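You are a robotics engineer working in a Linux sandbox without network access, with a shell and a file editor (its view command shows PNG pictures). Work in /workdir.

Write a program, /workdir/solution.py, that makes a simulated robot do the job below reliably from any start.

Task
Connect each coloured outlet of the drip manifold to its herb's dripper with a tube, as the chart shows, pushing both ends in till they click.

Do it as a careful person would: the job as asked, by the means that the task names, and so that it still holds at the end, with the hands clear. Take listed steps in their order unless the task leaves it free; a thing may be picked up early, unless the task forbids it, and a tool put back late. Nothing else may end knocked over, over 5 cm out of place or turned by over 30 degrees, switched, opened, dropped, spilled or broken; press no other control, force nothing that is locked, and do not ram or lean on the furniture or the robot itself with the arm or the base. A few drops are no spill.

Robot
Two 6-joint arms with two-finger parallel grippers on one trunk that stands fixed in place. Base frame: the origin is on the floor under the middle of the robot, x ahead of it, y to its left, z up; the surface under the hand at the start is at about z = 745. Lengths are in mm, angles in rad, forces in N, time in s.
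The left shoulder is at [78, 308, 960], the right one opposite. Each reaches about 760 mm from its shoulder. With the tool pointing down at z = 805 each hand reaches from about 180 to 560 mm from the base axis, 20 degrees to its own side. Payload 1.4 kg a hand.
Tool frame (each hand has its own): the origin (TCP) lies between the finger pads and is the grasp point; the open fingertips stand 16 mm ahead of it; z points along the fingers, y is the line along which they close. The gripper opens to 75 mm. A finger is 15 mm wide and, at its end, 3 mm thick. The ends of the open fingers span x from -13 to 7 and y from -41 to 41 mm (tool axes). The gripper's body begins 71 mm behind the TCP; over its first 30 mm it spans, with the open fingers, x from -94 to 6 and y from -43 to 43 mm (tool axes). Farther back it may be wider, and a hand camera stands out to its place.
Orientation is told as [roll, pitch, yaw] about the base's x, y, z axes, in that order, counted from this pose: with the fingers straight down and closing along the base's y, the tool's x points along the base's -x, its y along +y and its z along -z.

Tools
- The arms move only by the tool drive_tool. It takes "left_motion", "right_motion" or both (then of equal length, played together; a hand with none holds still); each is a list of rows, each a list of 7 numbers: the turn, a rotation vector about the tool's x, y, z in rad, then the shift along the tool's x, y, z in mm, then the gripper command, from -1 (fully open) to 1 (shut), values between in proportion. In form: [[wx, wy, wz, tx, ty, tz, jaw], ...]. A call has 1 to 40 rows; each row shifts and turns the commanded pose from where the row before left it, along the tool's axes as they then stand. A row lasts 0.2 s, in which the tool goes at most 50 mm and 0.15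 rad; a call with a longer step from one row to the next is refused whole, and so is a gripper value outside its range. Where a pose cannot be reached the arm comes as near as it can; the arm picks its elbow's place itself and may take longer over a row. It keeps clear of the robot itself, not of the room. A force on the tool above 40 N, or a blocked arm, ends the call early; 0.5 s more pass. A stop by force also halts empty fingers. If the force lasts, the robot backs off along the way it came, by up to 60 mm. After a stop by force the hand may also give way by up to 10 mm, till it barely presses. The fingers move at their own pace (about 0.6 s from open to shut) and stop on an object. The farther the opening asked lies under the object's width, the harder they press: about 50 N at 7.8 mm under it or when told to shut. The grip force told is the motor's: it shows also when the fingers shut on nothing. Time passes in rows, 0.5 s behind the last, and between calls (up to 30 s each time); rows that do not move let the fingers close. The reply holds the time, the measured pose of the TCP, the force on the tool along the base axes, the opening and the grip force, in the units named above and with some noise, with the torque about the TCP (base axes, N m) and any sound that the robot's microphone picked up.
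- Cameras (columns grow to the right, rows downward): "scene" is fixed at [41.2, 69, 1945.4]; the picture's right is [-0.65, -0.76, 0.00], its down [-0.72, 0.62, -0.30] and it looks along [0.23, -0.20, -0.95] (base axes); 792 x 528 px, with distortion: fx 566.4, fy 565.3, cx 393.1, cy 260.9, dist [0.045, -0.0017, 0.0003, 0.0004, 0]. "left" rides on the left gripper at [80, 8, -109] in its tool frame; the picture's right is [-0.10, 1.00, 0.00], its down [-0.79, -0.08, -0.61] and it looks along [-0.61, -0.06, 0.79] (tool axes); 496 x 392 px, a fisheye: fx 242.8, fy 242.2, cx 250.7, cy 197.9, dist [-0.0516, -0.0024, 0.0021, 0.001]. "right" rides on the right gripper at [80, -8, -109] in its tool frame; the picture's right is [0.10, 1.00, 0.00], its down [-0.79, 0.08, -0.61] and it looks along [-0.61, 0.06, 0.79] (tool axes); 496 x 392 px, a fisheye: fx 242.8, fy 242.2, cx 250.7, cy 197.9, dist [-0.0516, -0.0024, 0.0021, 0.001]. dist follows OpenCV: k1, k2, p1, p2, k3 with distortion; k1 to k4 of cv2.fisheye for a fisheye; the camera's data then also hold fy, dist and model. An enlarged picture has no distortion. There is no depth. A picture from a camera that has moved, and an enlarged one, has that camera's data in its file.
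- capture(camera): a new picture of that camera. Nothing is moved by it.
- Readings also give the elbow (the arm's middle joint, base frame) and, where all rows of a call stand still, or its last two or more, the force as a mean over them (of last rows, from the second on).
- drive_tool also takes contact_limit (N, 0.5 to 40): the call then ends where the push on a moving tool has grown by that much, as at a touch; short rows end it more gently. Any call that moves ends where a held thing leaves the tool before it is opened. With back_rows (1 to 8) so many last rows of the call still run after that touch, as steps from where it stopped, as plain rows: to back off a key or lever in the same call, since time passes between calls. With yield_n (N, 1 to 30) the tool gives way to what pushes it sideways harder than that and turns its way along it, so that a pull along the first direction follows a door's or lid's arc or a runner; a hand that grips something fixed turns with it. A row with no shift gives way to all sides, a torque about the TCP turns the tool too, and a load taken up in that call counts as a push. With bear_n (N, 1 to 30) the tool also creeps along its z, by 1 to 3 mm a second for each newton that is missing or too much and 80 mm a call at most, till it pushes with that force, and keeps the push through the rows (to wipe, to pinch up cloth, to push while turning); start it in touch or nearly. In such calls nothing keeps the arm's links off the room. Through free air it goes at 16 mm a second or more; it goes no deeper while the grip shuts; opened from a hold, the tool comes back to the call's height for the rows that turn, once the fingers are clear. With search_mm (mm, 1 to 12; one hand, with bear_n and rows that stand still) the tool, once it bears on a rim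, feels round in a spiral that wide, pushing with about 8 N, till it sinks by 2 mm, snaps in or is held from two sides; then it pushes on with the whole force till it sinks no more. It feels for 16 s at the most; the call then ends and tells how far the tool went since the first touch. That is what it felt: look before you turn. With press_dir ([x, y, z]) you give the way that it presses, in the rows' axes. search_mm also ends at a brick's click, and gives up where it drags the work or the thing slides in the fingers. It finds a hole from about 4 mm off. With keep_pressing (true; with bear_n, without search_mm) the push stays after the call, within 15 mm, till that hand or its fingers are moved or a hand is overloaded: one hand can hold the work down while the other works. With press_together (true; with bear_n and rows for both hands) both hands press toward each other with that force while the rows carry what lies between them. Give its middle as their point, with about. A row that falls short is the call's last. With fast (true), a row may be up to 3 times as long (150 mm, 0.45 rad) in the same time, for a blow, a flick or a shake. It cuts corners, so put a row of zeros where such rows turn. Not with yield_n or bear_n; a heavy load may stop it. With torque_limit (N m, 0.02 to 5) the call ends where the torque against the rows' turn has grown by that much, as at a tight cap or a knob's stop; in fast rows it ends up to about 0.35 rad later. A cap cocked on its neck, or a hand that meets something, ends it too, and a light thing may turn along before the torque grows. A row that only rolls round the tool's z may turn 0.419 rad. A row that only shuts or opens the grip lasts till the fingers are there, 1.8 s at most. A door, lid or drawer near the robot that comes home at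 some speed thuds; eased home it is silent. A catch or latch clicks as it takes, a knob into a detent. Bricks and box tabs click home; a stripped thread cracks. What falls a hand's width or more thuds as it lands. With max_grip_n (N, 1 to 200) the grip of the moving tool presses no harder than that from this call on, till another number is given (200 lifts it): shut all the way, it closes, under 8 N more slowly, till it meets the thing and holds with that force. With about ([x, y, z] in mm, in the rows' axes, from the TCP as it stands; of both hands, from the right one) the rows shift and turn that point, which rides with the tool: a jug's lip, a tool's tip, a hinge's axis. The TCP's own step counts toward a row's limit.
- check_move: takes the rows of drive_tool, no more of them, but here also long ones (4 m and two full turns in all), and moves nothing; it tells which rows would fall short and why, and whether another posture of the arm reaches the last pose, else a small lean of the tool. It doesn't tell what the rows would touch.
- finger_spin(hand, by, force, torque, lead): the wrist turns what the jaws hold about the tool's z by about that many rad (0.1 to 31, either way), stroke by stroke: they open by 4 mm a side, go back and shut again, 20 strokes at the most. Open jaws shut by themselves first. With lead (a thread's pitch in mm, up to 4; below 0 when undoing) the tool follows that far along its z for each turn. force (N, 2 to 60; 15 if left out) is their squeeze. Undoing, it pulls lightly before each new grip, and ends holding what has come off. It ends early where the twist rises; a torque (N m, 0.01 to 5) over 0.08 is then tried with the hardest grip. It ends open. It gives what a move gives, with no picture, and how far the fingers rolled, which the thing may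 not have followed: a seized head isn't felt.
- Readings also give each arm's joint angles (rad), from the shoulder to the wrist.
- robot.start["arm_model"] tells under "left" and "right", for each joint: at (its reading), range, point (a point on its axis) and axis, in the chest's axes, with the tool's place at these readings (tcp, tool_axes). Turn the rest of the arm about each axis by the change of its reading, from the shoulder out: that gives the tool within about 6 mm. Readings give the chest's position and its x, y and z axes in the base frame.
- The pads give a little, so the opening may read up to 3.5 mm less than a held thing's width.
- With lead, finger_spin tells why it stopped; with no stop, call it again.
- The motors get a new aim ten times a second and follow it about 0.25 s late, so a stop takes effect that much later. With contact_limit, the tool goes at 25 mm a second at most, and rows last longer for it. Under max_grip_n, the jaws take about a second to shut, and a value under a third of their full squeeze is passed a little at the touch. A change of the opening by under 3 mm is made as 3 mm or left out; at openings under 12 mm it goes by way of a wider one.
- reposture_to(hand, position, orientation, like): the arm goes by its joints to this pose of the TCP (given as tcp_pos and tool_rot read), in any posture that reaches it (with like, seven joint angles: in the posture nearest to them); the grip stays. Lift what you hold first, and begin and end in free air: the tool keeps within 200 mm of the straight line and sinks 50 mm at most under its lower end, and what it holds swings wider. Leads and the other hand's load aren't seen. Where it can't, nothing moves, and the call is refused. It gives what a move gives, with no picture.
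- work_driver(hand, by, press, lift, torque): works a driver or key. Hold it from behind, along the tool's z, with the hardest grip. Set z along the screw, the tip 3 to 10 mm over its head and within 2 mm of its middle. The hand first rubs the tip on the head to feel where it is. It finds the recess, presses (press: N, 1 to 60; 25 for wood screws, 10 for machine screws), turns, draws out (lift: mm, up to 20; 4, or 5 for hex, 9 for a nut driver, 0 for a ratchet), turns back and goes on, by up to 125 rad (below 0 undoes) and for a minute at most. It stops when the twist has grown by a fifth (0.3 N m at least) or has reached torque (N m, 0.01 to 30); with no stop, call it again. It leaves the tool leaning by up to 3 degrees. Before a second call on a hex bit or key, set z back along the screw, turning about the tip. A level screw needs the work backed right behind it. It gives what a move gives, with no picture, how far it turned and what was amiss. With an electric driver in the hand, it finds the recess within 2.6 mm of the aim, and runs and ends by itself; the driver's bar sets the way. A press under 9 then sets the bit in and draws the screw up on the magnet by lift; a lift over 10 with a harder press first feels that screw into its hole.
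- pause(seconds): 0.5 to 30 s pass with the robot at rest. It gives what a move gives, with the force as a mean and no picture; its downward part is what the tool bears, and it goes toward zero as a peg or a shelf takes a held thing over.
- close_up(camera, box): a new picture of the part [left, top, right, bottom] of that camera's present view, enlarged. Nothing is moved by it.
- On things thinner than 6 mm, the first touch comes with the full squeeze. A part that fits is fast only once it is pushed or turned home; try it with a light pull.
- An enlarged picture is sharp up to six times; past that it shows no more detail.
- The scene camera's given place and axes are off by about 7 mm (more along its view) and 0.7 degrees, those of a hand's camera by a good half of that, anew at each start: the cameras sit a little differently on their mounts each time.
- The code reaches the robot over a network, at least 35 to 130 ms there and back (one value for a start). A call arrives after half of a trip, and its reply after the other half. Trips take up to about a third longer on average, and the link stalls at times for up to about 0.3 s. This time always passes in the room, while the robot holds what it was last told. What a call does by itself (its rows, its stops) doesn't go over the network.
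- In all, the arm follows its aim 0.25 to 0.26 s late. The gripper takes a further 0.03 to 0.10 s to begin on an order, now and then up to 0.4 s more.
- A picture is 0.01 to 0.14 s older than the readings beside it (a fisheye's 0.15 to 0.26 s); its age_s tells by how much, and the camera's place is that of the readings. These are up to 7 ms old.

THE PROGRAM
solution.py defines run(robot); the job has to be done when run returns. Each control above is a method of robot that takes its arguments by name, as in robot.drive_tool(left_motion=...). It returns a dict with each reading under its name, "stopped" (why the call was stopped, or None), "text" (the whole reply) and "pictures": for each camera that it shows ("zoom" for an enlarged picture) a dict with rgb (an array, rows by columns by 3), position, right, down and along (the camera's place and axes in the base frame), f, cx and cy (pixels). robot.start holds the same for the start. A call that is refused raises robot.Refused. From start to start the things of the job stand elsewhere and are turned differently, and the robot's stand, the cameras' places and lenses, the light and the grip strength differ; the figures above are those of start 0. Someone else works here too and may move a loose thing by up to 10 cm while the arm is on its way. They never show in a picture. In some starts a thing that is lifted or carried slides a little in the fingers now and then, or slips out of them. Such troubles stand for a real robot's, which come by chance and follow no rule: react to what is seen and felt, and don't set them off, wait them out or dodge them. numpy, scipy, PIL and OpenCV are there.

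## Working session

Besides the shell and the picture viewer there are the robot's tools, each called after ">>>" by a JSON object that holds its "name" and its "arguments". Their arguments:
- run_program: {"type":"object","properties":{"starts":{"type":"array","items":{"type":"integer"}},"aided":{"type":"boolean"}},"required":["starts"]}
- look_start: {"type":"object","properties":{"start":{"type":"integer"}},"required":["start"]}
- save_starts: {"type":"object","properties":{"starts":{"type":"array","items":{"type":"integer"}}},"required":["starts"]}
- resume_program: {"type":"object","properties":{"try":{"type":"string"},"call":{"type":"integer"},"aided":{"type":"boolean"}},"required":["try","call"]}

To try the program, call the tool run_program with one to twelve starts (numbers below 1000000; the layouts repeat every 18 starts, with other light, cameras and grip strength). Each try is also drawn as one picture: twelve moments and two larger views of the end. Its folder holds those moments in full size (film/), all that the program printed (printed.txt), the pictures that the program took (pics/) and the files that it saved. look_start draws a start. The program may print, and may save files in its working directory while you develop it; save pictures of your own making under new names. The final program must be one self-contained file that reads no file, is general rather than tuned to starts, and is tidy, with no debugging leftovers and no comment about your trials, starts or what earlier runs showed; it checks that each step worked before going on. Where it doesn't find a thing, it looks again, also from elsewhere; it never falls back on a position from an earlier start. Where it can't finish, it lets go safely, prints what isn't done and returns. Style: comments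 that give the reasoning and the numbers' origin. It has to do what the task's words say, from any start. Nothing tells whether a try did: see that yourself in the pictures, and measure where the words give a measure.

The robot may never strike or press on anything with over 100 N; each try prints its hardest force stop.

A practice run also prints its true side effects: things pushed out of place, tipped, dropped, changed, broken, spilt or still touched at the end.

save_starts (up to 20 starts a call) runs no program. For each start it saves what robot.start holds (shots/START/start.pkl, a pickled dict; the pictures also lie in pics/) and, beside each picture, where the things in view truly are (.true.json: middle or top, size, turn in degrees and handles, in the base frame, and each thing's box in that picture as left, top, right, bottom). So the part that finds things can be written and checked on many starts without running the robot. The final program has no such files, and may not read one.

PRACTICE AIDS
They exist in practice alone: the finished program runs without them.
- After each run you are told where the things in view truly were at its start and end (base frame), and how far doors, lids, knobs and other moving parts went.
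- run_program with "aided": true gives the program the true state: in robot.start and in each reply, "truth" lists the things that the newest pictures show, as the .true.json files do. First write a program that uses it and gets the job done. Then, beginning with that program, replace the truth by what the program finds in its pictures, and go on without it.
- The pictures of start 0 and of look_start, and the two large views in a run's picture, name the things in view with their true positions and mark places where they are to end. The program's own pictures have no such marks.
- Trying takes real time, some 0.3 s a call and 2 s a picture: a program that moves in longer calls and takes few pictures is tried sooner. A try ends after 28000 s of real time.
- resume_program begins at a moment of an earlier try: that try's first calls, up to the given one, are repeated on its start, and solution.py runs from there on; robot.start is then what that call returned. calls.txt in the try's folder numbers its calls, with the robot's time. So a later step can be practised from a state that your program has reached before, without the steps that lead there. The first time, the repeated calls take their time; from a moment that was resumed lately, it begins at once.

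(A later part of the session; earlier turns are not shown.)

```bash
cd /workdir; cat src/g_room.py src/h_plan.py
```

```text
# ---------------------------------------------------------------- what the hand has to keep clear of

@functools.lru_cache
def hand_shape(opening):
    """Balls (centre in tool axes, radius) that outline the hand, so close that no socket fits between them.

    The fingers' outline was measured in pictures; the body's size is the data sheet's.
    """
    back = lambda z: np.interp(z, [-53, 16], [-94, -8])
    outline = [(x, z) for z in np.linspace(16, -53, 6) for x in np.linspace(back(z), 7, 2 - int(back(z) / 16))[1:]] \
        + [(back(z), z) for z in np.linspace(16, -53, 14)]
    # The fingertips may come nearer to things than the rest: their place is known best.
    fingers = [[x, side * (opening / 2 + finger_thickness(z)), z, -5 * (z > 0)] for side in (-1, 1) for x, z in outline]
    body = [[x, y, z, 0] for x in np.linspace(-94, 6, 7) for y in np.linspace(-43, 43, 6) for z in (-71, -101)
            if z == -71 or abs(y) == 43 or x in (-94, 6)]
    camera = [[20, 0, -108, 8], [40, 0, -108, 8], [60, 0, -110, 8], [86, 0, -122, 20]]
    wrist = [[-44, 0, -125, 35], [*WRIST, 40]]
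    balls = np.array(fingers + body + camera + wrist, float)
    return balls[:, :3], balls[:, 3]


SIGHT_LINE = np.linspace([80, 0, -109], [8, 0, 28], 6)      # from the camera to a held connector's tip


def outside(*excess):
    """Distance to a box or cylinder from how far a point exceeds it in each of its directions; negative inside."""
    excess = np.array(np.broadcast_arrays(*excess))
    return np.linalg.norm(np.maximum(excess, 0), axis=0) + np.minimum(excess.max(0), 0)


def between(value, low, high):
    return np.maximum(low - value, value - high)


def body_distance(points):
    """Distance to the robot's base plate and the arms' columns, sized by where check_move stops the hand."""
    x, y, z = points.T
    plate = outside(x - 163, np.abs(y) - 441, between(z, 809, 859))
    from_axis = np.hypot(x - 60, np.abs(y) - 300)
    return np.min([plate, outside(from_axis - 110, between(z, 830, 868)), outside(from_axis - 64, between(z, 830, 985))], 0)


def rig_distance(points, filled, spared=None):
    """Distance of points in the rig's frame to manifold, planter, plants, plugs and all sockets but the spared one."""
    x, y, z = points.T
    pipe = outside(np.hypot(x, z - 24) - np.where(np.abs(y) > 193, 17.5, 14.5), between(y, -232, 262))
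    feet = outside(np.abs(x) - 31, between(np.abs(y), 193, 215), z - 8)
    walls = np.maximum(between(x, 72, 232), np.abs(y) - 275)
    planter = np.minimum(outside(walls, z - 70), outside(between(walls, -10, 0), z - 80))
    plants = outside(between(x, 170, 225), np.abs(y) - 255, z - 140)
    apart = np.hypot(x - SOCKETS[:, :1], y - SOCKETS[:, 1:2])
    sockets = outside(apart - 12.3, z - SOCKETS[:, 2:])[np.arange(len(SOCKETS)) != spared]
    plugs = outside(apart - BODY_RADIUS, z - SOCKETS[:, 2:] - BODY_LENGTH)[sorted(filled)]
    return np.min([pipe, feet, planter, plants, *sockets, *plugs], 0)


def arch_distance(points, pair):
    """Distance of points in the rig's frame to where the arch between two plugs may be, or the room under it.

    The tube leaves both plugs straight up, but the arch may lean to either side, mostly by less than 25 degrees.
    """
    a, b = SOCKETS[list(pair)] + UP * BODY_LENGTH
    span, along = norm((b - a)[:2]), unit((b - a) * [1, 1, 0])
    s = np.linspace(0, 1, 20)
    blend, rise = s * s * (3 - 2 * s), 215 - 0.55 * norm(b - a)
    x, z = (points - a) @ along, points[:, 2]
    height = np.interp(x, span * blend, a[2] + (b[2] - a[2]) * blend + 3 * s * (1 - s) * rise)
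    sway = np.tan(25 * DEG) * np.clip(z - np.interp(x, [0, span], [a[2], b[2]]), 0, 0.75 * rise)
    return outside(np.abs((points - a) @ cross(UP, along)) - sway, between(x, 0, span), z - height)


def chord_distance(points, pairs):
    """Level distance of points in the rig's frame to the nearest line between the sockets of one of the pairs."""
    lines = [np.linspace(*SOCKETS[list(pair), :2], 12) for pair in pairs] or [np.full((1, 2), 1e4)]
    return np.linalg.norm(np.atleast_2d(points)[:, None, :2] - np.vstack(lines), axis=2).min(1)


def tightness(value, least, ample):
    """A cost: nothing from ample on, 1 at least, and prohibitive below that."""
    return np.inf if value < least else (max(ample - value, 0) / (ample - least)) ** 2


class Room:
    """What stands on the table, and what it costs an arm to take a pose among it."""

    def __init__(self, calibration, pairs=(), filled=()):
        self.calibration, self.pairs, self.filled = calibration, list(pairs), set(filled)
        self.failures = []      # tool poses in which something has just gone wrong

    @property
    def joined(self):
        return [pair for pair in self.pairs if self.filled.issuperset(pair)]

    def changed(self, filled=(), emptied=()):
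        """The room as it will be with these sockets filled and these emptied."""
        return Room(self.calibration, self.pairs, self.filled.union(filled) - set(emptied))

    def free_sockets(self):
        return [i for i in range(len(SOCKETS)) if i not in self.filled]

    def posture_cost(self, arm, q):
        """Nearness of these joint readings to the joints' limits and to the robot's body, which it avoids as if the
        fingers were wide open."""
        cost = tightness(arm.kin.margin(q), 0.02, 0.2) if q is not None else np.inf
        if cost < np.inf:
            centres, radii = hand_shape(75.)
            tcp, R, joints, _ = arm.kin.chain(q)
            clear = body_distance(np.vstack([centres @ R.T + tcp, joints[3]])) - np.r_[np.maximum(radii, 0), 40]
            cost += tightness(clear.min(), 2, 16)
        return cost

    def arch_cost(self, placement, opening):
        """The fingers may push an arch aside. But the camera's stalk would hook it, and it may hide the socket."""
        centres, radii = hand_shape(opening)
        points = placement(np.vstack([centres, SIGHT_LINE]))
        clear = np.min([arch_distance(points, pair) for pair in self.joined], 0) - np.r_[radii, [0] * len(SIGHT_LINE)]
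        among, in_sight = np.split(np.clip((15 - clear) / 25, 0, 1), [len(centres)])
        camera = centres[:, 0] > 10
        return 3 * among[~camera].mean() + 5 * among[camera].max() ** 2 + 1.5 * in_sight.mean()

    def cost(self, arm, pose, opening, socket=None):
        cost = self.posture_cost(arm, arm.joints_for(pose))
        if cost < np.inf:
            centres, radii = hand_shape(opening)
            placement = self.calibration.rig().inverse() @ pose
            points = placement(centres)
            cost += 2 * tightness((rig_distance(points, self.filled, socket) - radii).min(), 3, 14)
            cost += tightness((points[:, 2] - radii)[centres[:, 2] < -20].min(), 6, 24)
            cost += self.arch_cost(placement, opening) if self.joined and cost < np.inf else 0
            for other in self.failures:
                cost += 1.5 * (norm(pose.t - other.t) < 40) * np.exp(-(norm(rotvec(pose.R.T @ other.R)) / 0.45) ** 2)
        return cost


# ---------------------------------------------------------------- choosing grasps

GRASP_SLANT = 72 * DEG      # with less, the palm meets the table or the tube's arch
PUSH_SLANT = 20 * DEG       # the push then points nearly at the wrist, and the camera stays high
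PUSHES = (15., 22., 29., 35.)      # the tightest fit takes about 25 N, friction some more; the arm stops at 40 N
HELD_WIDTH = 13.
TUBE_SPAN = 320.            # between the faces of a loose tube's connectors
# A tube that is plugged in at one end arches over and comes down about this far away, its free connector leaning
# so far from the vertical (outlet, dripper).
SPAN, LANDING_TILT = (250., 228.), (56 * DEG, 42 * DEG)
AZIMUTHS = np.arange(-180, 180, 5) * DEG

Grasp = namedtuple('Grasp', 'R opening back')           # back: how far behind the connector's face the pads close
Stand = namedtuple('Stand', 'socket yaw azimuth')       # azimuth: where the tube leads from the hand


def cheapest(options, *stages):
    """Of options (cost, choice), the one that costs least with each stage's cost added. Later stages are the dearer
    ones to reckon and are skipped where an option has lost already."""
    best = (np.inf, None)
    for cost, choice in sorted(options, key=lambda option: option[0]):
        for stage in stages:
            cost += stage(choice) if cost < best[0] else 0
        if cost < best[0]:
            best = cost, choice
    return best


def grasp_pose(connector, grasp):
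    """The tool pose of this grasp, as low as the table lets the fingertips get."""
    pose = Pose(connector([0, 0, -grasp.back]) - grasp.R @ PINCH, grasp.R)
    return raised(pose, max(0., TABLE - pose(hand_shape(grasp.opening)[0])[:, 2].min()))


def shallowness(connector, grasp):
    """How far the table keeps the middle of the pads above the connector's axis."""
    return grasp_pose(connector, grasp)(PINCH)[2] - connector([0, 0, -grasp.back])[2]


def cheapest_grasp(room, arm, connector, options):
    """Options are (cost, (roll, twist, slant, opening, back)). The hand may be rolled about the connector's axis,
    and twisted about its own: closing turns the connector into line."""
    @functools.lru_cache
    def build(option):
        roll, twist, slant, opening, back = option
        R = rot(connector.z * roll) @ tool_axes(azimuth_of(-connector.z), slant - tilt_of(connector)) @ rot(UP * twist)
        return Grasp(R, opening, back), grasp_pose(connector, Grasp(R, opening, back))

    def in_view(option):      # the base plate must not hide the connector
        return tightness(body_distance(np.linspace(build(option)[1](arm.mount.t), connector(TIP), 24)).min(), 3, 15)

    cost, option = cheapest(options, lambda o: 0 if arm.margin(build(o)[1]) > 0 else np.inf,
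                            lambda o: 3 * tightness(-shallowness(connector, build(o)[0]), -10, -3), in_view,
                            lambda o: room.cost(arm, build(o)[1], o[3]),
                            lambda o: 0.3 * room.posture_cost(arm, arm.joints_for(raised(build(o)[1], 45))))
    return cost, option and build(option)[0]


def awkwardness(tilt, roll, twist, opening):
    """A roll lifts one finger off a connector that lies flat; a twisted hand needs a wider opening."""
    return (roll * np.sin(tilt) ** 3 / (22 * DEG)) ** 2 + (roll / (80 * DEG)) ** 2 + (twist / (20 * DEG)) ** 2 \
        + (0.3 + abs(twist) / (15 * DEG)) * (opening < 30)


def best_grasp(room, arm, connector, coarse=False):
    """The least cost at which this arm can take the connector for plugging, and the grasp for that."""
    tilt = tilt_of(connector)
    rolls = np.arange(-60, 61, 30 if coarse else 15) * DEG
    twists = [0.] if coarse else np.array([0, -14, 14, -28, 28]) * DEG
    slants = [s for s in np.arange(28, 93, 8) * DEG if -30 * DEG < s - tilt < 40 * DEG]
    # A connector that lies flat, or is turned into line, ends up about 2 mm farther out of the fingers.
    back = lambda twist: OVERHANG - 1.5 * (tilt > 75 * DEG) - abs(twist) / (14 * DEG)
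    options = [(awkwardness(tilt, roll, twist, opening) + ((slant - GRASP_SLANT) / (25 * DEG)) ** 2,
                (roll, twist, slant, opening, back(twist)))
               for roll, twist, slant, opening in itertools.product(rolls, twists, slants, (34., 23.))]
    best = cheapest_grasp(room, arm, connector, [option for option in options if option[0] < 4])
    return best if best[0] < 4.5 else (np.inf, None)


def any_grasp(room, arm, connector):
    """Like best_grasp, but just for moving the connector to a better place: at any slant, either way round, and if
    need be by the tube behind it."""
    tilt = tilt_of(connector)
    options = [(awkwardness(tilt, roll, twist, opening) + (lean / (40 * DEG)) ** 2 + about / 6 + (back > BODY_LENGTH),
                (roll, twist + about, tilt + lean, opening, back))
               for roll, twist, about, lean, opening, back in itertools.product(
                   np.arange(-45, 46, 15) * DEG, np.array([0, -20, 20, -35, 35]) * DEG, (0, np.pi),
                   np.arange(-72, 49, 12) * DEG, (34., 23.), (13., 48.)) if abs(lean) < 50 * DEG]
    return cheapest_grasp(room, arm, connector, [option for option in options if option[0] < 6])


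def holds_well(held, slack=0.):
    """Once pivoted, the face has to clear the fingertips (10 mm) while the pads hold more than the tapered tail."""
    overhang = overhang_of(held) + offset_of(held) * np.sin(slant_of(held) - PUSH_SLANT)
    return 12.5 - 0.5 * slack < overhang < 20.5 + slack and -4 - slack < offset_of(held) < 5 + slack


# ---------------------------------------------------------------- choosing how to stand at a socket

def plug_pose(top, yaw, held, height=-SPIGOT_LENGTH):
    """The tool pose that holds the connector upright with its tip this high over a socket's top."""
    R = tool_axes(yaw, slant_of(held))
    R = turn_onto(R @ held.z, -UP) @ R
    return Pose(top + UP * height - R @ held(TIP), R)


def pushing_cost(room, arm, socket, pose, force, at):
    """The cost of a pose at a socket. The command leads it by the joints' give and has to be allowed as well."""
    cost = room.cost(arm, pose, 26., socket)
    if cost < np.inf:
        q = arm.joints_for(pose)
        cost += 0.5 * room.posture_cost(arm, q + arm.bracing(q, force, at))
    return cost


def best_plugging(room, arm, stands, slant=None):
    """Of stands (cost, stand), the one in which a connector is best pushed home: cost, stand and slant.

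    Unless the slant is given, it is still to be set by pivoting, which ends some degrees off.
    """
    def push(choice, off=0.):
        stand, held = choice[0], held_as(choice[1] + off)
        pose = plug_pose(room.calibration.rig()(SOCKETS[stand.socket]), stand.yaw, held)
        return pushing_cost(room, arm, stand.socket, pose, -UP * PUSHES[-2], held(TIP))

    slants = PUSH_SLANT + np.array([0, 8, -9, -18, -28]) * DEG if slant is None else [slant]
    offs = [lambda choice, off=off: 0.2 * min(push(choice, off * DEG), 3.) for off in (7, -7) if slant is None]
    cost, choice = cheapest([(cost + ((s - PUSH_SLANT) / (19 * DEG)) ** 2, (stand, s)) for cost, stand in stands for s in slants],
                            push, *offs)
    return cost, *(choice or (None, None))


def best_pivoting(room, arm, stands, slant, wanted):
    """Of stands (cost, stand), the one in which a connector is best pivoted to the wanted slant: cost, stand and
    the hand's lean. The spigot should start about 40 degrees off the vertical at most, or it may jam."""
    def pivot(choice, ahead, height):
        (socket, yaw, _), R = choice[0], tool_axes(choice[0].yaw, choice[1])
        pose = Pose(room.calibration.rig()(SOCKETS[socket]) + way * ahead * heading(yaw) + height * UP - R @ PINCH, R)
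        return 0.7 * pushing_cost(room, arm, socket, pose, -5 * way * heading(yaw), PINCH)

    way = np.sign(slant - wanted)
    liked = float(np.clip(slant - 40 * DEG, wanted + 6 * DEG, 45 * DEG)) if way > 0 else wanted
    options = [(cost + (change / (10 * DEG)) ** 2, (stand, liked + change))
               for cost, stand in stands for change in np.array([0, 6, -6, 12, -12]) * DEG]
    # The pads begin the swing 32 mm beside the socket's middle and end it 9 mm beside it.
    cost, choice = cheapest(options, lambda choice: pivot(choice, 9, 21), lambda choice: pivot(choice, 32, 15))
    return cost, *(choice or (None, None))


def tube_needed(room, first, socket, yaw):
    """How much tube it takes from the plug at first to a hand at the socket; from 265 mm on it is taut.

    The tube leaves the fingers about 70 mm from the socket on the palm's side, and bends with a radius of about 18 mm.
    """
    back = room.calibration.rig().R @ (SOCKETS[first] - SOCKETS[socket])
    ahead, aside = back @ heading(yaw) - 70, abs(back @ heading(yaw + np.pi / 2)) - 18
    return 30 + np.hypot(np.hypot(ahead, aside), back[2]) + 18 * np.arctan2(max(aside, 0), ahead)


def tethered_stands(room, first, socket):
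    """Stands for the free end of a tube that is plugged in at first. The tube leaves the hand on the palm's side;
    with the palm turned from the plug, it has to go round the hand."""
    back = azimuth_of(room.calibration.rig().R @ (SOCKETS[first] - SOCKETS[socket]))
    return [((turn / (100 * DEG)) ** 4 + 0.2 * (turn / (80 * DEG)) ** 2
             + 2 * tightness(-tube_needed(room, first, socket, back + turn), -262, -205), Stand(socket, back + turn, back))
            for turn in np.arange(-140, 141, 10) * DEG]


def tethered_stations(room, first):
    """Stands for pivoting such a free end at any free socket. In a light grip, the tube should neither be bent
    sharply nor drag over an arch."""
    stations = []
    for socket in room.free_sockets():
        line = np.linspace(SOCKETS[first], SOCKETS[socket], 10)
        cost = 2.5 * tightness(norm(line[-1] - line[0]), 60, 125) + 0.7 * (chord_distance(line, room.joined).min() < 12)
        stations += [(cost + own + 0.5 * ((stand.yaw - stand.azimuth) / (60 * DEG)) ** 2, stand)
                     for own, stand in tethered_stands(room, first, socket)[::2]]
    return stations


def finishing_cost(room, arm, first, second):
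    """What it costs this arm to pivot the free end of the tube at first and to plug it in at second."""
    cost = best_plugging(room, arm, tethered_stands(room, first, second))[0]
    return cost + best_pivoting(room, arm, tethered_stations(room, first), GRASP_SLANT, PUSH_SLANT)[0] if cost < np.inf else cost


# ---------------------------------------------------------------- choosing where a tube comes to lie

def flat_at(point, azimuth):
    """A connector lying on the table with its tube toward the azimuth."""
    return placed([point[0], point[1], TABLE + BODY_RADIUS], -heading(azimuth))


def landing(room, socket, azimuth):
    """How the free connector comes to rest when the tube is laid from this socket toward the azimuth."""
    tilt = LANDING_TILT[socket >= COUNT]
    axis = np.sin(tilt) * heading(azimuth) - np.cos(tilt) * UP
    face = room.calibration.rig()(SOCKETS[socket]) + SPAN[socket >= COUNT] * heading(azimuth)
    return placed([face[0], face[1], TABLE + resting_height(axis)], axis)


def is_clear(room, connector, by=0.):
    points = room.calibration.rig().inverse()(connector([TIP, TAIL / 2, TAIL * 1.4]))
    return rig_distance(points, room.filled).min() > by


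def lands_freely(room, connector):
    """On bare table between the planter's back and the table's edge, which lies 110 mm or more before the manifold."""
    return -95 < room.calibration.rig().inverse()(connector(TIP))[0] < 228 and is_clear(room, connector, 8)


def landing_costs(room, arms, first, second):
    """For each of the azimuths in which the free end may lie: what it costs to take it there and to plug it in."""
    finishing = {arm: finishing_cost(room, arm, first, second) for arm in arms}
    least, costs = min(finishing.values()), np.full(len(AZIMUTHS), np.inf)
    for i, azimuth in enumerate(AZIMUTHS):
        free_end = landing(room, first, azimuth)
        if least < np.inf and lands_freely(room, free_end):
            costs[i] = cheapest([(cost, arm) for arm, cost in finishing.items()],
                                lambda arm: best_grasp(room, arm, free_end, coarse=True)[0])[0]
    return np.minimum(costs, least + 7)      # from elsewhere it can be moved, with some risk


def laying_costs(room, socket):
    """For each of the azimuths: the cost of setting a hanging end down that way and drawing the tube to the socket.

    That line should lead away from the arches, or the hand drags one along, and end on bare table.
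    """
    costs = []
    for azimuth in AZIMUTHS:
        line = SOCKETS[socket] + np.outer(np.arange(0, 301, 30), room.calibration.rig().R.T @ heading(azimuth))
        clear, on_table = chord_distance(line, room.joined), line[line[:, 0] > -70]
        costs.append((max(min(clear[0], 75) + 15 - clear[1:].min(), 0) / 15) ** 2 + ((len(line) - len(on_table)) / 4) ** 2
                     + 1.5 * (rig_distance(on_table[-1:] * [1, 1, 0] + 20 * UP, ())[0] < 0) + 3 * (line[-1, 0] > 250))
    return np.array(costs)


def trailing_stands(socket, costs_at):
    """For each yaw, the stand with the best azimuth for a loose tube; costs_at(turns) gives each azimuth's cost."""
    stands = []
    for yaw in AZIMUTHS[::2]:
        turns = wrap(yaw - AZIMUTHS)
        costs = costs_at(turns) + (turns / (50 * DEG)) ** 2 + np.where(np.abs(turns) > 66 * DEG, np.inf, 0)
        stands.append((float(costs.min()), Stand(socket, yaw, AZIMUTHS[costs.argmin()])))
    return stands


def loose_stations(room):
    """Stands for pivoting a loose tube's connector at any free socket."""
    stations = []
    for socket in room.free_sockets():
        laying = laying_costs(room, socket)
        stations += [option for option in trailing_stands(socket, lambda turns: laying)[::2] if option[0] < 4]
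    return stations


def starting_stands(room, socket, landings):
    """Stands for a tube's first end, each behind the cost of what follows from it (landings, by azimuth)."""
    def costs_at(turns):
        # The tube's stiffness draws the free end about a third of the way to the hand's yaw, give or take 6 degrees.
        misses = wrap(AZIMUTHS - (AZIMUTHS + 0.35 * turns)[:, None]) / (6 * DEG + 0.05 * np.abs(turns)[:, None])
        shares = np.exp(-0.5 * misses ** 2)
        return laying + shares @ np.minimum(landings, 1e3) / shares.sum(1)

    laying = laying_costs(room, socket)
    return [option for option in trailing_stands(socket, costs_at) if option[0] < 100]


def starting_cost(room, arm, stands):
    """What it costs this arm to pivot a loose tube's connector, to plug it in one of these stands, and all the rest."""
    return best_plugging(room, arm, stands)[0] + best_pivoting(room, arm, loose_stations(room), GRASP_SLANT, PUSH_SLANT)[0]


def leaving_slant(held):
    """The slant with which the tube leaves the hand: where the connector's is small, the palm turns it aside."""
    slant = slant_of(held)
    return slant if slant < -25 * DEG else max(slant, 55 * DEG)


def release_pose(bed, held, turn, lean):
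    """The tool pose that holds the connector just over the bed, with the tube leading the same way."""
    R = tool_axes(azimuth_of(-bed.z) + turn + np.pi * (leaving_slant(held) < 0), lean)
    lowest = min((R @ held(TIP))[2], (R @ held(TAIL))[2], (R @ held.t)[2] - BODY_RADIUS, (R @ PINCH)[2] - 10)
    return Pose([*(bed.t - R @ held.t)[:2], TABLE + 4 - lowest], R)


def best_release(room, arm, held, beds, *stages):
    """Of beds (cost, connector pose), the one in which the held connector is best let go, and the tool pose for it."""
    options = [(cost + (turn / (30 * DEG)) ** 2 + ((abs(slant_of(held) - lean) - tilt_of(bed)) / (50 * DEG)) ** 2,
                (bed, release_pose(bed, held, turn, lean)))
               for (cost, bed), turn, lean in itertools.product(beds, np.array([0, -25, 25, -50, 50]) * DEG,
                                                                np.array([-25, -10, 10, 30]) * DEG)]
    return cheapest(options, lambda choice: room.cost(arm, choice[1], 30.), *stages)[1] or (None, None)


def best_bed(room, arm, arms, held, others):
    """Where to put down a loose tube so that one of its ends can be taken well: the bed of the held end and the
    tool pose to let go in."""
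    rig, beds, near_ends = room.calibration.rig(), [], {}
    for x, y, side, azimuth in itertools.product((-50, 0, 50), (320, 370, 420), (-1, 1), np.arange(-80, 81, 20) * DEG):
        near = flat_at(rig([x, side * y, 0]), azimuth)
        far = flat_at(near.t + TUBE_SPAN * heading(azimuth), azimuth + np.pi)
        tube = rig.inverse()(np.linspace(near.t, far.t, 11))
        cost = (azimuth / (60 * DEG)) ** 2 + sum(norm(c.t - near.t) < 45 for c in others) \
            + tightness(rig_distance(tube, room.filled).min(), -30, 20) + max(0., np.abs(tube[:, 1]).max() - 480) / 50
        for bed, doubt in ((near, 0), (far, 1)):      # the end that hangs comes down less surely
            beds.append((cost + doubt + norm(bed.t - arm.pose.t) / 400, bed))
            near_ends[bed] = near
    taking = functools.lru_cache(lambda near: min(best_grasp(room, other, near, coarse=True)[0] for other in arms))
    return best_release(room, arm, held, [bed for bed in beds if bed[0] < 8], lambda choice: taking(near_ends[choice[0]]))
```

```bash
cd /workdir; cat src/i_steps.py src/j_plug.py
```

```text
# ---------------------------------------------------------------- travelling, looking and taking

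CLEAR_HEIGHT = TABLE + 250      # over the arches of plugged tubes


class Handling:
    """Travelling, looking, and taking and putting down connectors."""

    def __init__(self, robot):
        self.robot, self.arms = robot, [Arm(robot, hand) for hand in HANDS]
        self.room, self.working = None, None
        self.held = None         # the connector in the working hand, in tool axes
        self.attempt = None      # the tool pose that is to be avoided for a while if the present step fails

    @property
    def rig(self):
        return self.room.calibration.rig()

    def note_failure(self):
        self.room.failures += [self.attempt] if self.attempt else []
        self.attempt = None

    def above(self, arm, pose, height):
        """The pose lifted to about this height. As far as the arm needs it, the fingers tip outward, and failing that
        the pose stays lower or comes nearer."""
        q, out = arm.joints_for(pose), unit((pose(WRIST) - arm.kin.base) * [1, 1, 0])
        least = 0.06 if q is None else np.clip(arm.kin.margin(q) - 0.01, 0.02, 0.06)
        options = itertools.product(np.arange(0, 73, 6) * DEG, range(0, 181, 30), (0, 30, 60, 100, -30))
        for tip, lower, nearer in sorted(options, key=lambda o: o[0] / (65 * DEG) + o[1] / 30 + abs(o[2]) / 28):
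            high = Pose([*(pose.t - nearer * out)[:2], max(height - lower, pose.t[2])], rot(cross(out, UP) * tip) @ pose.R)
            if arm.margin(high) > least and self.room.posture_cost(arm, arm.joints_for(high)) < 1.5:
                return high
        return pose

    def lift(self, arm, by):
        arm.move(self.above(arm, arm.pose, arm.pose.t[2] + by), speed=15, free=False)

    def travel(self, arm, goal, height=CLEAR_HEIGHT):
        """Up, over and down to the goal. The other arm is parked first."""
        if self.working not in (None, arm):
            self.park(self.working)
        self.working = arm
        near = norm((goal.t - arm.pose.t)[:2]) < 60 and norm(rotvec(goal.R.T @ arm.pose.R)) < 0.8
        arm.move(*([] if near else [self.above(arm, arm.pose, height), self.above(arm, goal, height)]), goal)

    def park(self, arm):
        arm.move(self.above(arm, arm.pose, CLEAR_HEIGHT), Pose(*arm.kin.pose(PARKED)))
        self.working = None

    def look_at(self, target, yaw, distance=260., arm=None):
        """A picture of this place from near this yaw, with the calibration refreshed by it, and the arm that took it."""
        likeliest = arm or self.arms[int(target[1] < 0)]
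        poses = []
        for turn, lean in itertools.product(np.arange(-100, 101, 20) * DEG, np.arange(-20, 41, 10) * DEG):
            R = tool_axes(yaw + turn, lean)      # the target shows beside the fingers
            poses.append(((turn / (60 * DEG)) ** 2 + ((lean + 10 * DEG) / (35 * DEG)) ** 2,
                          Pose(target - R @ (likeliest.mount.t + distance * unit([-0.2, 0, 1])), R)))
        for arm in sorted(self.arms, key=lambda other: other is not likeliest):
            in_view = lambda pose: 3 * (body_distance(np.linspace(pose(arm.mount.t), target, 24)).min() < 5)
            pose = cheapest(poses, lambda pose: self.room.cost(arm, pose, 50.), in_view)[1]
            if pose:
                arm.jaw = JAW_OPEN
                self.travel(arm, pose)
                view = arm.look()
                r = arm.sight_rig(view)
                note('zone', view, rig=r)  #dbg
                return arm, view
        raise Trouble('there is no pose to look from')

    def connectors_in(self, arm, view, wanted):
        """The connectors in this picture that are not plugged in; wanted tests a rough position beforehand."""
        plugs, fits = [placed(self.rig(SOCKETS[i]), -UP) for i in self.room.filled], []
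        for spot in teal_spots(view):
            at_spot = lambda c: norm(view.project(middle_of(c)) - spot) < 7 * view.pixels_per_mm(c.t)
            if any(map(at_spot, plugs + distinct(view, fits))):
                continue
            connector, merit = connector_on_table(view, spot)
            if wanted(connector.t) and merit > 0.15:
                zoom = arm.look_closely(middle_of(connector), 45)
                new = [(c, merit) for c, merit in fits_in(zoom, arm.hides()) if merit > 0.45 and zoom.shows(c([TIP, TAIL])).all()]
                fits += [(lowered(view, c) if is_clear(self.room, c) else c, merit) for c, merit in new]
                note('zoom', zoom, conns=distinct(zoom, new))  #dbg
        return distinct(view, fits, plugs)

    def see_resting(self, arm, connector):
        """A close look at a connector that should still be about where it was."""
        view = arm.look_closely(connector([TIP, TAIL]), 22)
        change = lambda c: norm(c.t - connector.t) / 100 + angle_between(c.z, connector.z) / 3
        found, merit = max(fits_in(view, arm.hides(), [connector]), key=lambda fit: fit[1] - change(fit[0]))
        note('rest', view, conn=found, tool=arm.pose, w=arm.width); print(f'  rest q {merit:.2f} tilt {tilt_of(found) / DEG:.0f} az {azimuth_of(found.z) / DEG:.0f}', self.rig.inverse()(found([0, 0, -10])), self.robot.near(found.t))  #dbg
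        is_plug = any(norm(found.t - self.rig(SOCKETS[i])) < 12 and tilt_of(found) < 25 * DEG for i in self.room.filled)
        if merit < 0.3 or norm(found.t - connector.t) > 45 or is_plug:
            raise Trouble('the connector is not where it was seen')
        return found

    def see_held(self, arm, guesses, top=None):
        """Looks how the connector sits in the hand. Returns the picture, which also shows a socket's top if given."""
        if arm.width < 9:
            raise Trouble('the connector is not in the hand')
        points = (arm.pose @ guesses[0])([TIP, TAIL])
        view = arm.look_closely(points if top is None else np.vstack([points, top, top - UP * 14]), 9)
        # A socket's hole looks just like the tip, so the tip counts only while it is seen well beside that.
        with_tip = top is None or angle_between(points[0] - view.position, top - view.position) > 3.5 * DEG
        held, quality = refine_held(view, arm.pose, guesses, arm.hides(), with_tip)
        if quality < 0.6:
            guesses = guesses + search_held(view, arm.pose, arm.hides())
            held, quality = refine_held(view, arm.pose, guesses, arm.hides(), with_tip)
        c = arm.pose @ held; print(f'  held slant {slant_of(held) / DEG:.1f} lat {held.z[1] / DEG:.1f} face', held.t, f'over {overhang_of(held):.1f} q {quality:.2f} tilt {tilt_of(c) / DEG:.1f} w {arm.width}', self.robot.near(c.t))  #dbg
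        if top is None or quality < 0.3: note('held', view, conn=c, tool=arm.pose, w=arm.width)  #dbg
        if quality < 0.25 and top is None:
            raise Trouble('the connector cannot be seen in the hand')
        self.held = held if quality > 0.3 else guesses[0]      # at a socket, another tube may cover it
        return view

    def reach_for(self, arm, connector, grasp):
        """Brings the open fingers down around a connector. The hand may nudge the tube on the way, so it looks again.

        A connector that lies flat is only held well if the fingertips press on the table.
        """
        for lift in (12, 5, 5):
            pose = grasp_pose(connector, grasp)
            arm.settle(raised(pose, lift), 1.5)
            arm.move(raised(pose, -0.5), speed=8, free=False, force=-UP * 3. * (shallowness(connector, grasp) > 0.1), at=PINCH)
            connector = self.see_resting(arm, connector)
            miss = grasp_pose(connector, grasp)(PINCH) - arm.pose(PINCH)
            print(f'  miss {miss @ connector.z:.1f}', miss @ pose.R, arm.force)  #dbg
            if abs(miss @ connector.z) < 2 + 6 * (grasp.back > BODY_LENGTH) and norm(miss) < 4.5 + grasp.back / 16:
                break
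        if norm(miss) > 8 + grasp.back / 16:
            raise Trouble('the hand does not get down to the connector')
        return connector

    def take(self, arm, connector, for_plugging=True):
        """Picks up a connector that was seen a moment ago; unless it is for plugging, any hold will do."""
        grasp = None
        for height in (60., 22.):
            grasp = (best_grasp if for_plugging else any_grasp)(self.room, arm, connector)[1] or grasp
            if grasp is None:
                raise Trouble('the connector cannot be reached')
            h = Pose(0 * UP, grasp.R).inverse() @ connector; print(f'  grasp slant {slant_of(h) / DEG:.0f} twist {h.z[1] / DEG:.0f} roll {grasp.R[2, 1] / DEG:.0f} lean {lean_of(grasp.R) / DEG:.0f} open {grasp.opening:.0f} back {grasp.back:.0f}')  #dbg
            self.attempt, arm.jaw = grasp_pose(connector, grasp), jaw_for(grasp.opening)
            self.travel(arm, self.above(arm, self.attempt, self.attempt.t[2] + height))
            connector = self.see_resting(arm, connector)
        for _ in range(3):
            connector = self.reach_for(arm, connector, grasp)
            seen = arm.pose.inverse() @ connector
            guesses = [held_as(slant_of(seen) + off * DEG, overhang_of(seen)) for off in (0, 10, -10)]
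            arm.grip(JAW_SHUT, max_grip_n=200 if grasp.back < BODY_LENGTH else 25)
            self.held = guesses[0]
            if for_plugging and abs(arm.width - HELD_WIDTH) < 2:      # else a tube lies between pad and connector
                self.see_held(arm, guesses)
            fitting = abs(arm.width - HELD_WIDTH) < 2 and (holds_well(self.held) or not for_plugging)
            if fitting or (grasp.back > BODY_LENGTH and 1.5 < arm.width < 7):
                self.attempt = None
                return self.lift(arm, 35)
            say('  REGRASP', arm.width, self.robot.n)  #dbg
            self.held = None
            arm.grip(jaw_for(grasp.opening))
            connector = self.see_resting(arm, connector)
        raise Trouble('the fingers get no good hold')

    def let_go(self, arm):
        self.held = None
        arm.grip(jaw_for(26))
        self.lift(arm, 60)

    def lower_toward(self, arm, goal, azimuth, reach):
        """Carries a loose tube to the goal so that it trails from there toward the azimuth.

        The hanging end is set down up to reach mm away, a bit too far, and drawn in: that leaves the tube straight.
        The tube has to leave the hand well off the vertical meanwhile, or it may flop to any side.
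        """
        slant, leaving = abs(slant_of(self.held)) / DEG, -held_as(leaving_slant(self.held)).z
        R = goal.R @ rot(EY * max(0., lean_of(goal.R) - max(leaving_slant(self.held) - 55 * DEG, 0)))
        # So far the hanging end is out and down from the hand; a part of the tube lies between the fingers.
        hangs_out, hangs_down = np.interp(slant, [30, 75], [100, 150]), np.interp(slant, [20, 75], [210, 250])
        for out in np.arange(reach, 180, -20):
            spot = far = Pose([*(goal.t + out * heading(azimuth))[:2], TABLE], R)
            for _ in range(3):
                launch = far.R @ leaving * [1, 1, 0]
                far = self.above(arm, Pose(spot.t - hangs_out * unit(launch), R), TABLE + hangs_down + 20)
            on_table = self.rig.inverse()(spot.t)[0] > -70
            if on_table and norm(launch) > 0.4 and norm((far.t + hangs_out * unit(launch) - spot.t)[:2]) < 10:
                break
        way = self.rig.inverse()(np.linspace(arm.pose.t, far.t, 12))
        height = TABLE + hangs_down + (230 if chord_distance(way, self.room.joined).min() < 110 else 90)
        say(f'  lower out {out:.0f} height {height - TABLE:.0f} far', self.rig.inverse()(far.t), f'launch {norm(launch):.2f} {azimuth_of(launch) / DEG:.0f}')  #dbg
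        arm.move(self.above(arm, arm.pose, height), self.above(arm, far, height), speed=30)
        arm.move(far, speed=15)
        self.robot.pause(seconds=1.)      # the tube stops swinging
        self.robot.hanging(arm)  #dbg
        halfway = Pose(goal.t + 0.4 * (far.t - goal.t) * [1, 1, 0], R)
        arm.move(self.above(arm, halfway, goal.t[2] + 65), raised(goal, 15), goal, speed=20)

    def swing(self, arm, first, goal):
        """Carries the free end of a tube that is plugged in at first to the goal, over the arches.

        The higher the hand goes, the nearer it has to stay to the plug, or the tube would pull on that.
        """
        anchor = self.rig(SOCKETS[first] + UP * BODY_LENGTH)

        def aloft(pose, within, height):
            out = (pose.t - anchor) * [1, 1, 0]
            nearer = Pose(pose.t - unit(out) * max(0., norm(out) - within), pose.R)
            return self.above(arm, nearer if arm.margin(nearer) > 0.02 else pose, anchor[2] + height)

        way = self.rig.inverse()(np.linspace(arm.pose.t, goal.t, 12))
        within, height = (115, 170) if chord_distance(way, self.room.joined).min() < 30 else (150, 120)
        arm.move(aloft(arm.pose, 185, 85), aloft(arm.pose, within, height), aloft(goal, within, height),
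                 aloft(goal, 185, 85), goal, speed=25)


# ---------------------------------------------------------------- plugging

class Plugging(Handling):
    """Pivoting a held connector, pushing it home, and pulling one out again."""

    def __init__(self, robot):
        super().__init__(robot)
        self.stand = None      # where the held connector has been carried

    def see_both(self, arm, socket, top, guesses=None):
        """Looks at the held connector and the socket in one picture, so that the camera's errors cancel. Returns
        the socket's top."""
        view = self.see_held(arm, guesses or [self.held], top)
        guess, best = Pose(self.rig.t + top - self.rig(SOCKETS[socket]), self.rig.R), (0.35, top)
        for doubt in (1.5, 4.):
            reaches = np.array([1.7 * doubt, doubt, 1.2, 0.8, 0.5]) * view.pixels_per_mm(top)
            rig, quality, _ = fit_edges([view], rig_outline([socket], arm.hides()), guess, top,
                                        spread([doubt, doubt, doubt / 2], 0.2), reaches)
            best = max(best, (quality, rig(SOCKETS[socket])), key=lambda fit: fit[0])
            if quality > 0.65:
                break
        quality, top = best; note('both', view, conn=arm.pose @ self.held, rig=Pose(self.rig.t + top - self.rig(SOCKETS[socket]), self.rig.R), tool=arm.pose, w=arm.width); print(f'     socket q {quality:.2f}', top - self.rig(SOCKETS[socket]), 'tip', tool_axes(azimuth_of(-arm.pose.R[:, 0])).T @ ((arm.pose @ self.held)(TIP) - top) * [-1, 1, -1])  #dbg
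        return best[1]

    def find_top(self, arm, socket):
        """The top of the socket that the hand has come to: first by the whole rig, then from close by."""
        view = arm.look()
        rig = arm.sight_rig(view) or self.rig
        note('rig', view, rig=rig)  #dbg
        return self.see_both(arm, socket, rig(SOCKETS[socket]))

    def carry(self, arm, stand, goal, first):
        """Brings the held connector to the goal at a socket; first is where the tube's other end is plugged, if so.

        An arch may have sagged over the socket, so a plugged tube's end comes in from the far side and sweeps it back.
        """
        was, self.stand, self.attempt = self.stand, stand, goal
        say(f'  carry {stand.socket} yaw {wrap(stand.yaw) / DEG:.0f} az {wrap(stand.azimuth) / DEG:.0f} lean {lean_of(goal.R) / DEG:.0f} n={self.robot.n}', '' if first is None else f'need {tube_needed(self.room, first, *stand[:2]):.0f}')  #dbg
        if was and was.socket == stand.socket and np.all(np.abs(wrap(np.subtract(was, stand)[1:])) < [25 * DEG, 8 * DEG]):
            arm.move(goal, speed=15)
        elif first is None:
            self.lower_toward(arm, goal, stand.azimuth, 300)
        else:
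            spare = np.clip(255 - tube_needed(self.room, first, stand.socket, stand.yaw), 0, 45)
            sides = [goal] + [Pose(goal.t + spare * heading(a) + 10 * UP, goal.R) for a in np.arange(0, 360, 45) * DEG]
            clear = chord_distance(self.rig.inverse()([pose.t for pose in sides]), self.room.joined)
            costs = np.maximum(110 - clear, 0) / 25 + [norm(pose.t - goal.t) / 150 for pose in sides]
            self.swing(arm, first, cheapest(zip(costs, sides), lambda pose: self.room.cost(arm, pose, HELD_WIDTH))[1] or goal)
            arm.move(goal, speed=15)
        self.robot.film()  #dbg

    # ------------------------------------------------------------ setting the connector upright

    def pivot(self, arm, top, lean, wanted, depth):
        """Turns the connector between the pads toward the wanted slant. Returns the socket's top and the last push.

        With a light grip, the spigot's tip is held against the socket's side, depth mm under its top, while the hand
        swings over it. The pads' friction is unknown, so the push grows by what each step has fallen short.
        """
        held, way = self.held, np.sign(slant_of(self.held) - wanted)
        ahead, R = way * heading(self.stand.yaw), tool_axes(self.stand.yaw, lean)
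        hinge, lever = held([0, 0, -overhang_of(held)]), overhang_of(held) + SPIGOT_LENGTH
        rest = top + ahead * (SOCKET_SIZES[self.stand.socket][0] + 1.5) - UP * depth
        at_tilt = lambda tilt: Pose(rest + lever * (np.sin(tilt) * ahead + np.cos(tilt) * UP) - R @ hinge, R)
        tilt, last = way * (slant_of(held) - lean), max(way * (wanted - lean) - 4 * DEG, -18 * DEG)      # it springs back
        start = Pose(at_tilt(tilt).t + 4 * ahead, R)
        arm.settle(raised(start, 12), 2., speed=15)
        arm.move(start, speed=8)
        arm.grip(JAW_SHUT, max_grip_n=3)
        push = 1.
        for _ in range(12):
            pose = at_tilt(max(tilt - 14 * DEG, last))
            arm.move(pose, speed=6, force=-push * ahead, at=hinge)
            short = (arm.pose(hinge) - pose(hinge)) @ ahead
            tilt = np.arcsin(np.clip((arm.pose(hinge) - rest) @ ahead / lever, -1, 1))
            print(f'  pivot push {push:.1f} short {short:.1f} tilt {tilt / DEG:.0f}/{last / DEG:.0f} dz {(arm.pose(hinge) - at_tilt(tilt)(hinge))[2]:.1f} give {arm.give(ahead, hinge):.1f}', arm.force, self.robot.grip)  #dbg
            if tilt < last + 3 * DEG or push >= 7:      # a harder push only shifts the connector in the pads
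                break
            push = float(np.clip(push + short / arm.give(ahead, hinge), 0, 7))
        arm.grip(JAW_SHUT, max_grip_n=200)
        arm.move(Pose(arm.pose.t + 3 * ahead, R), Pose(arm.pose.t + 3 * ahead + 14 * UP, R), speed=10, free=False)
        turned = [held_as(lean + way * (tilt + more * DEG)) for more in (4, -4, 18)]
        turned = [Pose(hinge + overhang_of(held) * guess.z, guess.R) for guess in turned]
        return self.see_both(arm, self.stand.socket, top, turned + [held] if push > 0.5 else [held] + turned), push

    def straighten(self, arm, stations, first, wanted, suits):
        """Takes the connector to the best of these stations and pivots it there till its slant suits."""
        _, stand, lean = best_pivoting(self.room, arm, stations, slant_of(self.held), wanted)
        if stand is None:
            raise Trouble('there is no socket to pivot the connector at')
        R, way = tool_axes(stand.yaw, lean), np.sign(slant_of(self.held) - wanted)
        beside = self.rig(SOCKETS[stand.socket]) + 18 * way * heading(stand.yaw) + 14 * UP
        self.carry(arm, stand, Pose(beside - R @ self.held(TIP), R), first)
        top, depth = self.find_top(arm, stand.socket), 5.5
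        for _ in range(4):
            before = slant_of(self.held)
            top, push = self.pivot(arm, top, lean, wanted, depth)
            if suits(slant_of(self.held)):
                return
            unmoved = abs(slant_of(self.held) - before) < 5 * DEG
            depth += 1.5 * (unmoved and push < 1)      # the tip has passed over the socket
            lean = best_pivoting(self.room, arm, [(0, stand)], slant_of(self.held), wanted)[2]
            if lean is None or not holds_well(self.held, 2.5) or (unmoved and push >= 7):
                break
        raise Trouble('the connector does not turn in the fingers')

    # ------------------------------------------------------------ pushing it home

    def touch(self, arm, point):
        """Sets the tip down at this point with a light push."""
        arm.settle(plug_pose(point, self.stand.yaw, self.held, 3.), 1., speed=10)
        arm.move(plug_pose(point, self.stand.yaw, self.held, -3.), speed=4, force=-UP * 6., at=self.held(TIP))

    def top_by_touch(self, arm, top):
        """The socket's top, given that the tip rests on it, or None if the picture does not bear that out.

        A picture tells little along its line of sight; here the touch tells that.
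        """
        before, seen = self.held, self.see_both(arm, self.stand.socket, top)
        ray = unit(top - self.room.calibration.camera(arm, arm.q).t)
        own_ray = arm.pose.R.T @ ray
        self.held = Pose(self.held.t - own_ray * ((self.held(TAIL / 3) - before(TAIL / 3)) @ own_ray), self.held.R)
        tip = (arm.pose @ self.held)(TIP)
        touched = seen + ray * (tip - seen)[2] / ray[2]
        print('  touch: top-tip', (touched - tip) @ tool_axes(self.stand.yaw) * [-1, 1, -1], 'moved', touched - top, self.robot.near(tip))  #dbg
        return touched if norm(touched - tip) < 11 and norm(touched - top) < 9 else None

    def enter(self, arm, top, clicks):
        """Sets the spigot into the hole, where it sinks by 4 mm before the seal holds it back.

        The tip first touches the flat top beyond the hole. That gives the height to tell the sinking by.
        """
        arm.move(plug_pose(top, self.stand.yaw, self.held, 7.), speed=15)
        top, tip, level = self.see_both(arm, self.stand.socket, top), self.held(TIP), None
        entered = lambda: arm.clicks > clicks or (level is not None and 2.3 < level - arm.pose(tip)[2] < 7)
        for _ in range(8):
            self.touch(arm, top if level else top + 5.5 * heading(self.stand.yaw))
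            for stirred in (False, True):
                print('  entry drop', level and round(level - arm.pose(tip)[2], 1), self.robot.near(arm.pose(tip)))  #dbg
                if entered():
                    return
                touched = self.top_by_touch(arm, top)
                top = top if touched is None else touched
                miss = top - (arm.pose @ self.held)(TIP)
                if stirred or touched is None or level is None or norm(miss) > 3.5:
                    break
                # Friction holds the tip on the hole's edge unless the push leans toward the hole.
                leans = azimuth_of(miss) + np.array([0, 60, 120, 180, 240, 300, 0]) * DEG
                arm.stir(plug_pose(top, self.stand.yaw, self.held, -2.),
                         [2.5 * heading(a) - 4 * UP for a in leans] + [-6 * UP], self.held(TIP))
            if touched is not None and norm(miss) > 3:
                level = arm.pose(tip)[2]
            arm.move(raised(arm.pose, 15 if touched is None else 5), speed=10, free=False)
            top = self.see_both(arm, self.stand.socket, top) if touched is None else top
        raise Trouble('the spigot does not find the hole')

    def plug(self, arm):
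        """From a little above the socket to the click; then the hand lets go and backs off."""
        top, clicks = self.find_top(arm, self.stand.socket), arm.clicks
        if not holds_well(self.held, 2.5):
            raise Trouble('the connector has slid in the fingers')
        self.enter(arm, top, clicks)
        entered, tip = arm.pose, self.held(TIP)
        try:
            for force in PUSHES:
                if arm.clicks == clicks:
                    arm.move(plug_pose(arm.pose(tip), self.stand.yaw, self.held, 0.), speed=10, force=-UP * force, at=tip)
                    print('  press', force, arm.force, self.robot.near(arm.pose.t))  #dbg
        finally:
            if arm.clicks > clicks:
                self.room.filled.add(self.stand.socket)
            # Before the fingers open, the push is taken off; the connector has gone in by 6 mm at most.
            arm.move(raised(entered, max(arm.pose.t[2] - entered.t[2], -6)), speed=12, force=-UP * 1., at=tip)
        if arm.clicks == clicks:
            raise Trouble('the connector does not click')
        self.see_both(arm, self.stand.socket, top); say(f'  plugged {self.stand.socket} n={self.robot.n} t={self.robot.t}')  #dbg
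        self.room.failures, self.attempt = [], None
        self.let_go(arm)

    def install(self, arm, stands, first=None):
        """Sets the held connector upright and plugs it in one of these stands. As long as it sits well in the hand,
        a failure is met with another station or yaw."""
        stations = loose_stations(self.room) if first is None else tethered_stations(self.room, first)
        self.stand = None
        for tries_left in range(5)[::-1]:
            try:
                least, stand, wanted = best_plugging(self.room, arm, stands)
                if stand is None:
                    raise Trouble('the socket cannot be reached')
                suits = lambda slant: slant < 33 * DEG and best_plugging(self.room, arm, stands, slant)[0] < least + 1
                if not suits(slant_of(self.held)):
                    self.straighten(arm, [(cost + 0.4, station) for cost, station in stations]
                                    + [(0 if first is None else 0.5, stand)], first, wanted, suits)
                staying = [(cost + 0.3 * (stand != self.stand), stand) for cost, stand in stands]
                stand = best_plugging(self.room, arm, staying, slant_of(self.held))[1]
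                self.carry(arm, stand, plug_pose(self.rig(SOCKETS[stand.socket]), stand.yaw, self.held, 16.), first)
                return self.plug(arm)
            except Trouble as trouble:
                say('  AGAIN', trouble, self.robot.n); self.robot.film()  #dbg
                if not tries_left or not self.attempt or self.stand.socket in self.room.filled or arm.width < 9:
                    raise
            self.note_failure()
            arm.grip(JAW_SHUT, max_grip_n=200)
            self.lift(arm, 35)
            self.see_held(arm, [self.held])
            if not holds_well(self.held, 2.5):
                raise Trouble('the connector has slid in the fingers')

    def unplug(self, arm, stand, slant):
        """Pulls the connector out of a socket, with a pull that grows till it comes."""
        held, arm.jaw = held_as(slant), jaw_for(40)
        self.attempt = plug_pose(self.rig(SOCKETS[stand.socket]), stand.yaw, held)
        self.travel(arm, raised(self.attempt, 50))
        pose = plug_pose((arm.sight_rig(arm.look()) or self.rig)(SOCKETS[stand.socket]), stand.yaw, held)
        arm.settle(pose, 1.5, speed=10)
        arm.grip(JAW_SHUT, max_grip_n=200)
        self.see_held(arm, [held])
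        if not holds_well(self.held, 1.):
            raise Trouble('the fingers get no good hold')
        pose, pops = arm.pose, arm.pops
        try:
            for force in (8., *PUSHES):
                if arm.pops == pops and arm.pose.t[2] < pose.t[2] + 0.3 * force + 8:
                    arm.move(raised(pose, 4), speed=10, force=UP * force, at=self.held(TIP))
        finally:
            if arm.pops > pops or arm.pose.t[2] > pose.t[2] + 18:
                self.room.filled.discard(stand.socket)
            arm.pops = pops      # this one was meant
        if stand.socket in self.room.filled:
            arm.move(pose, speed=10, free=False)
            self.let_go(arm)
            raise Trouble('the connector does not come out')
        arm.move(raised(pose, 35), speed=15, free=False)
        self.see_held(arm, [self.held])
```

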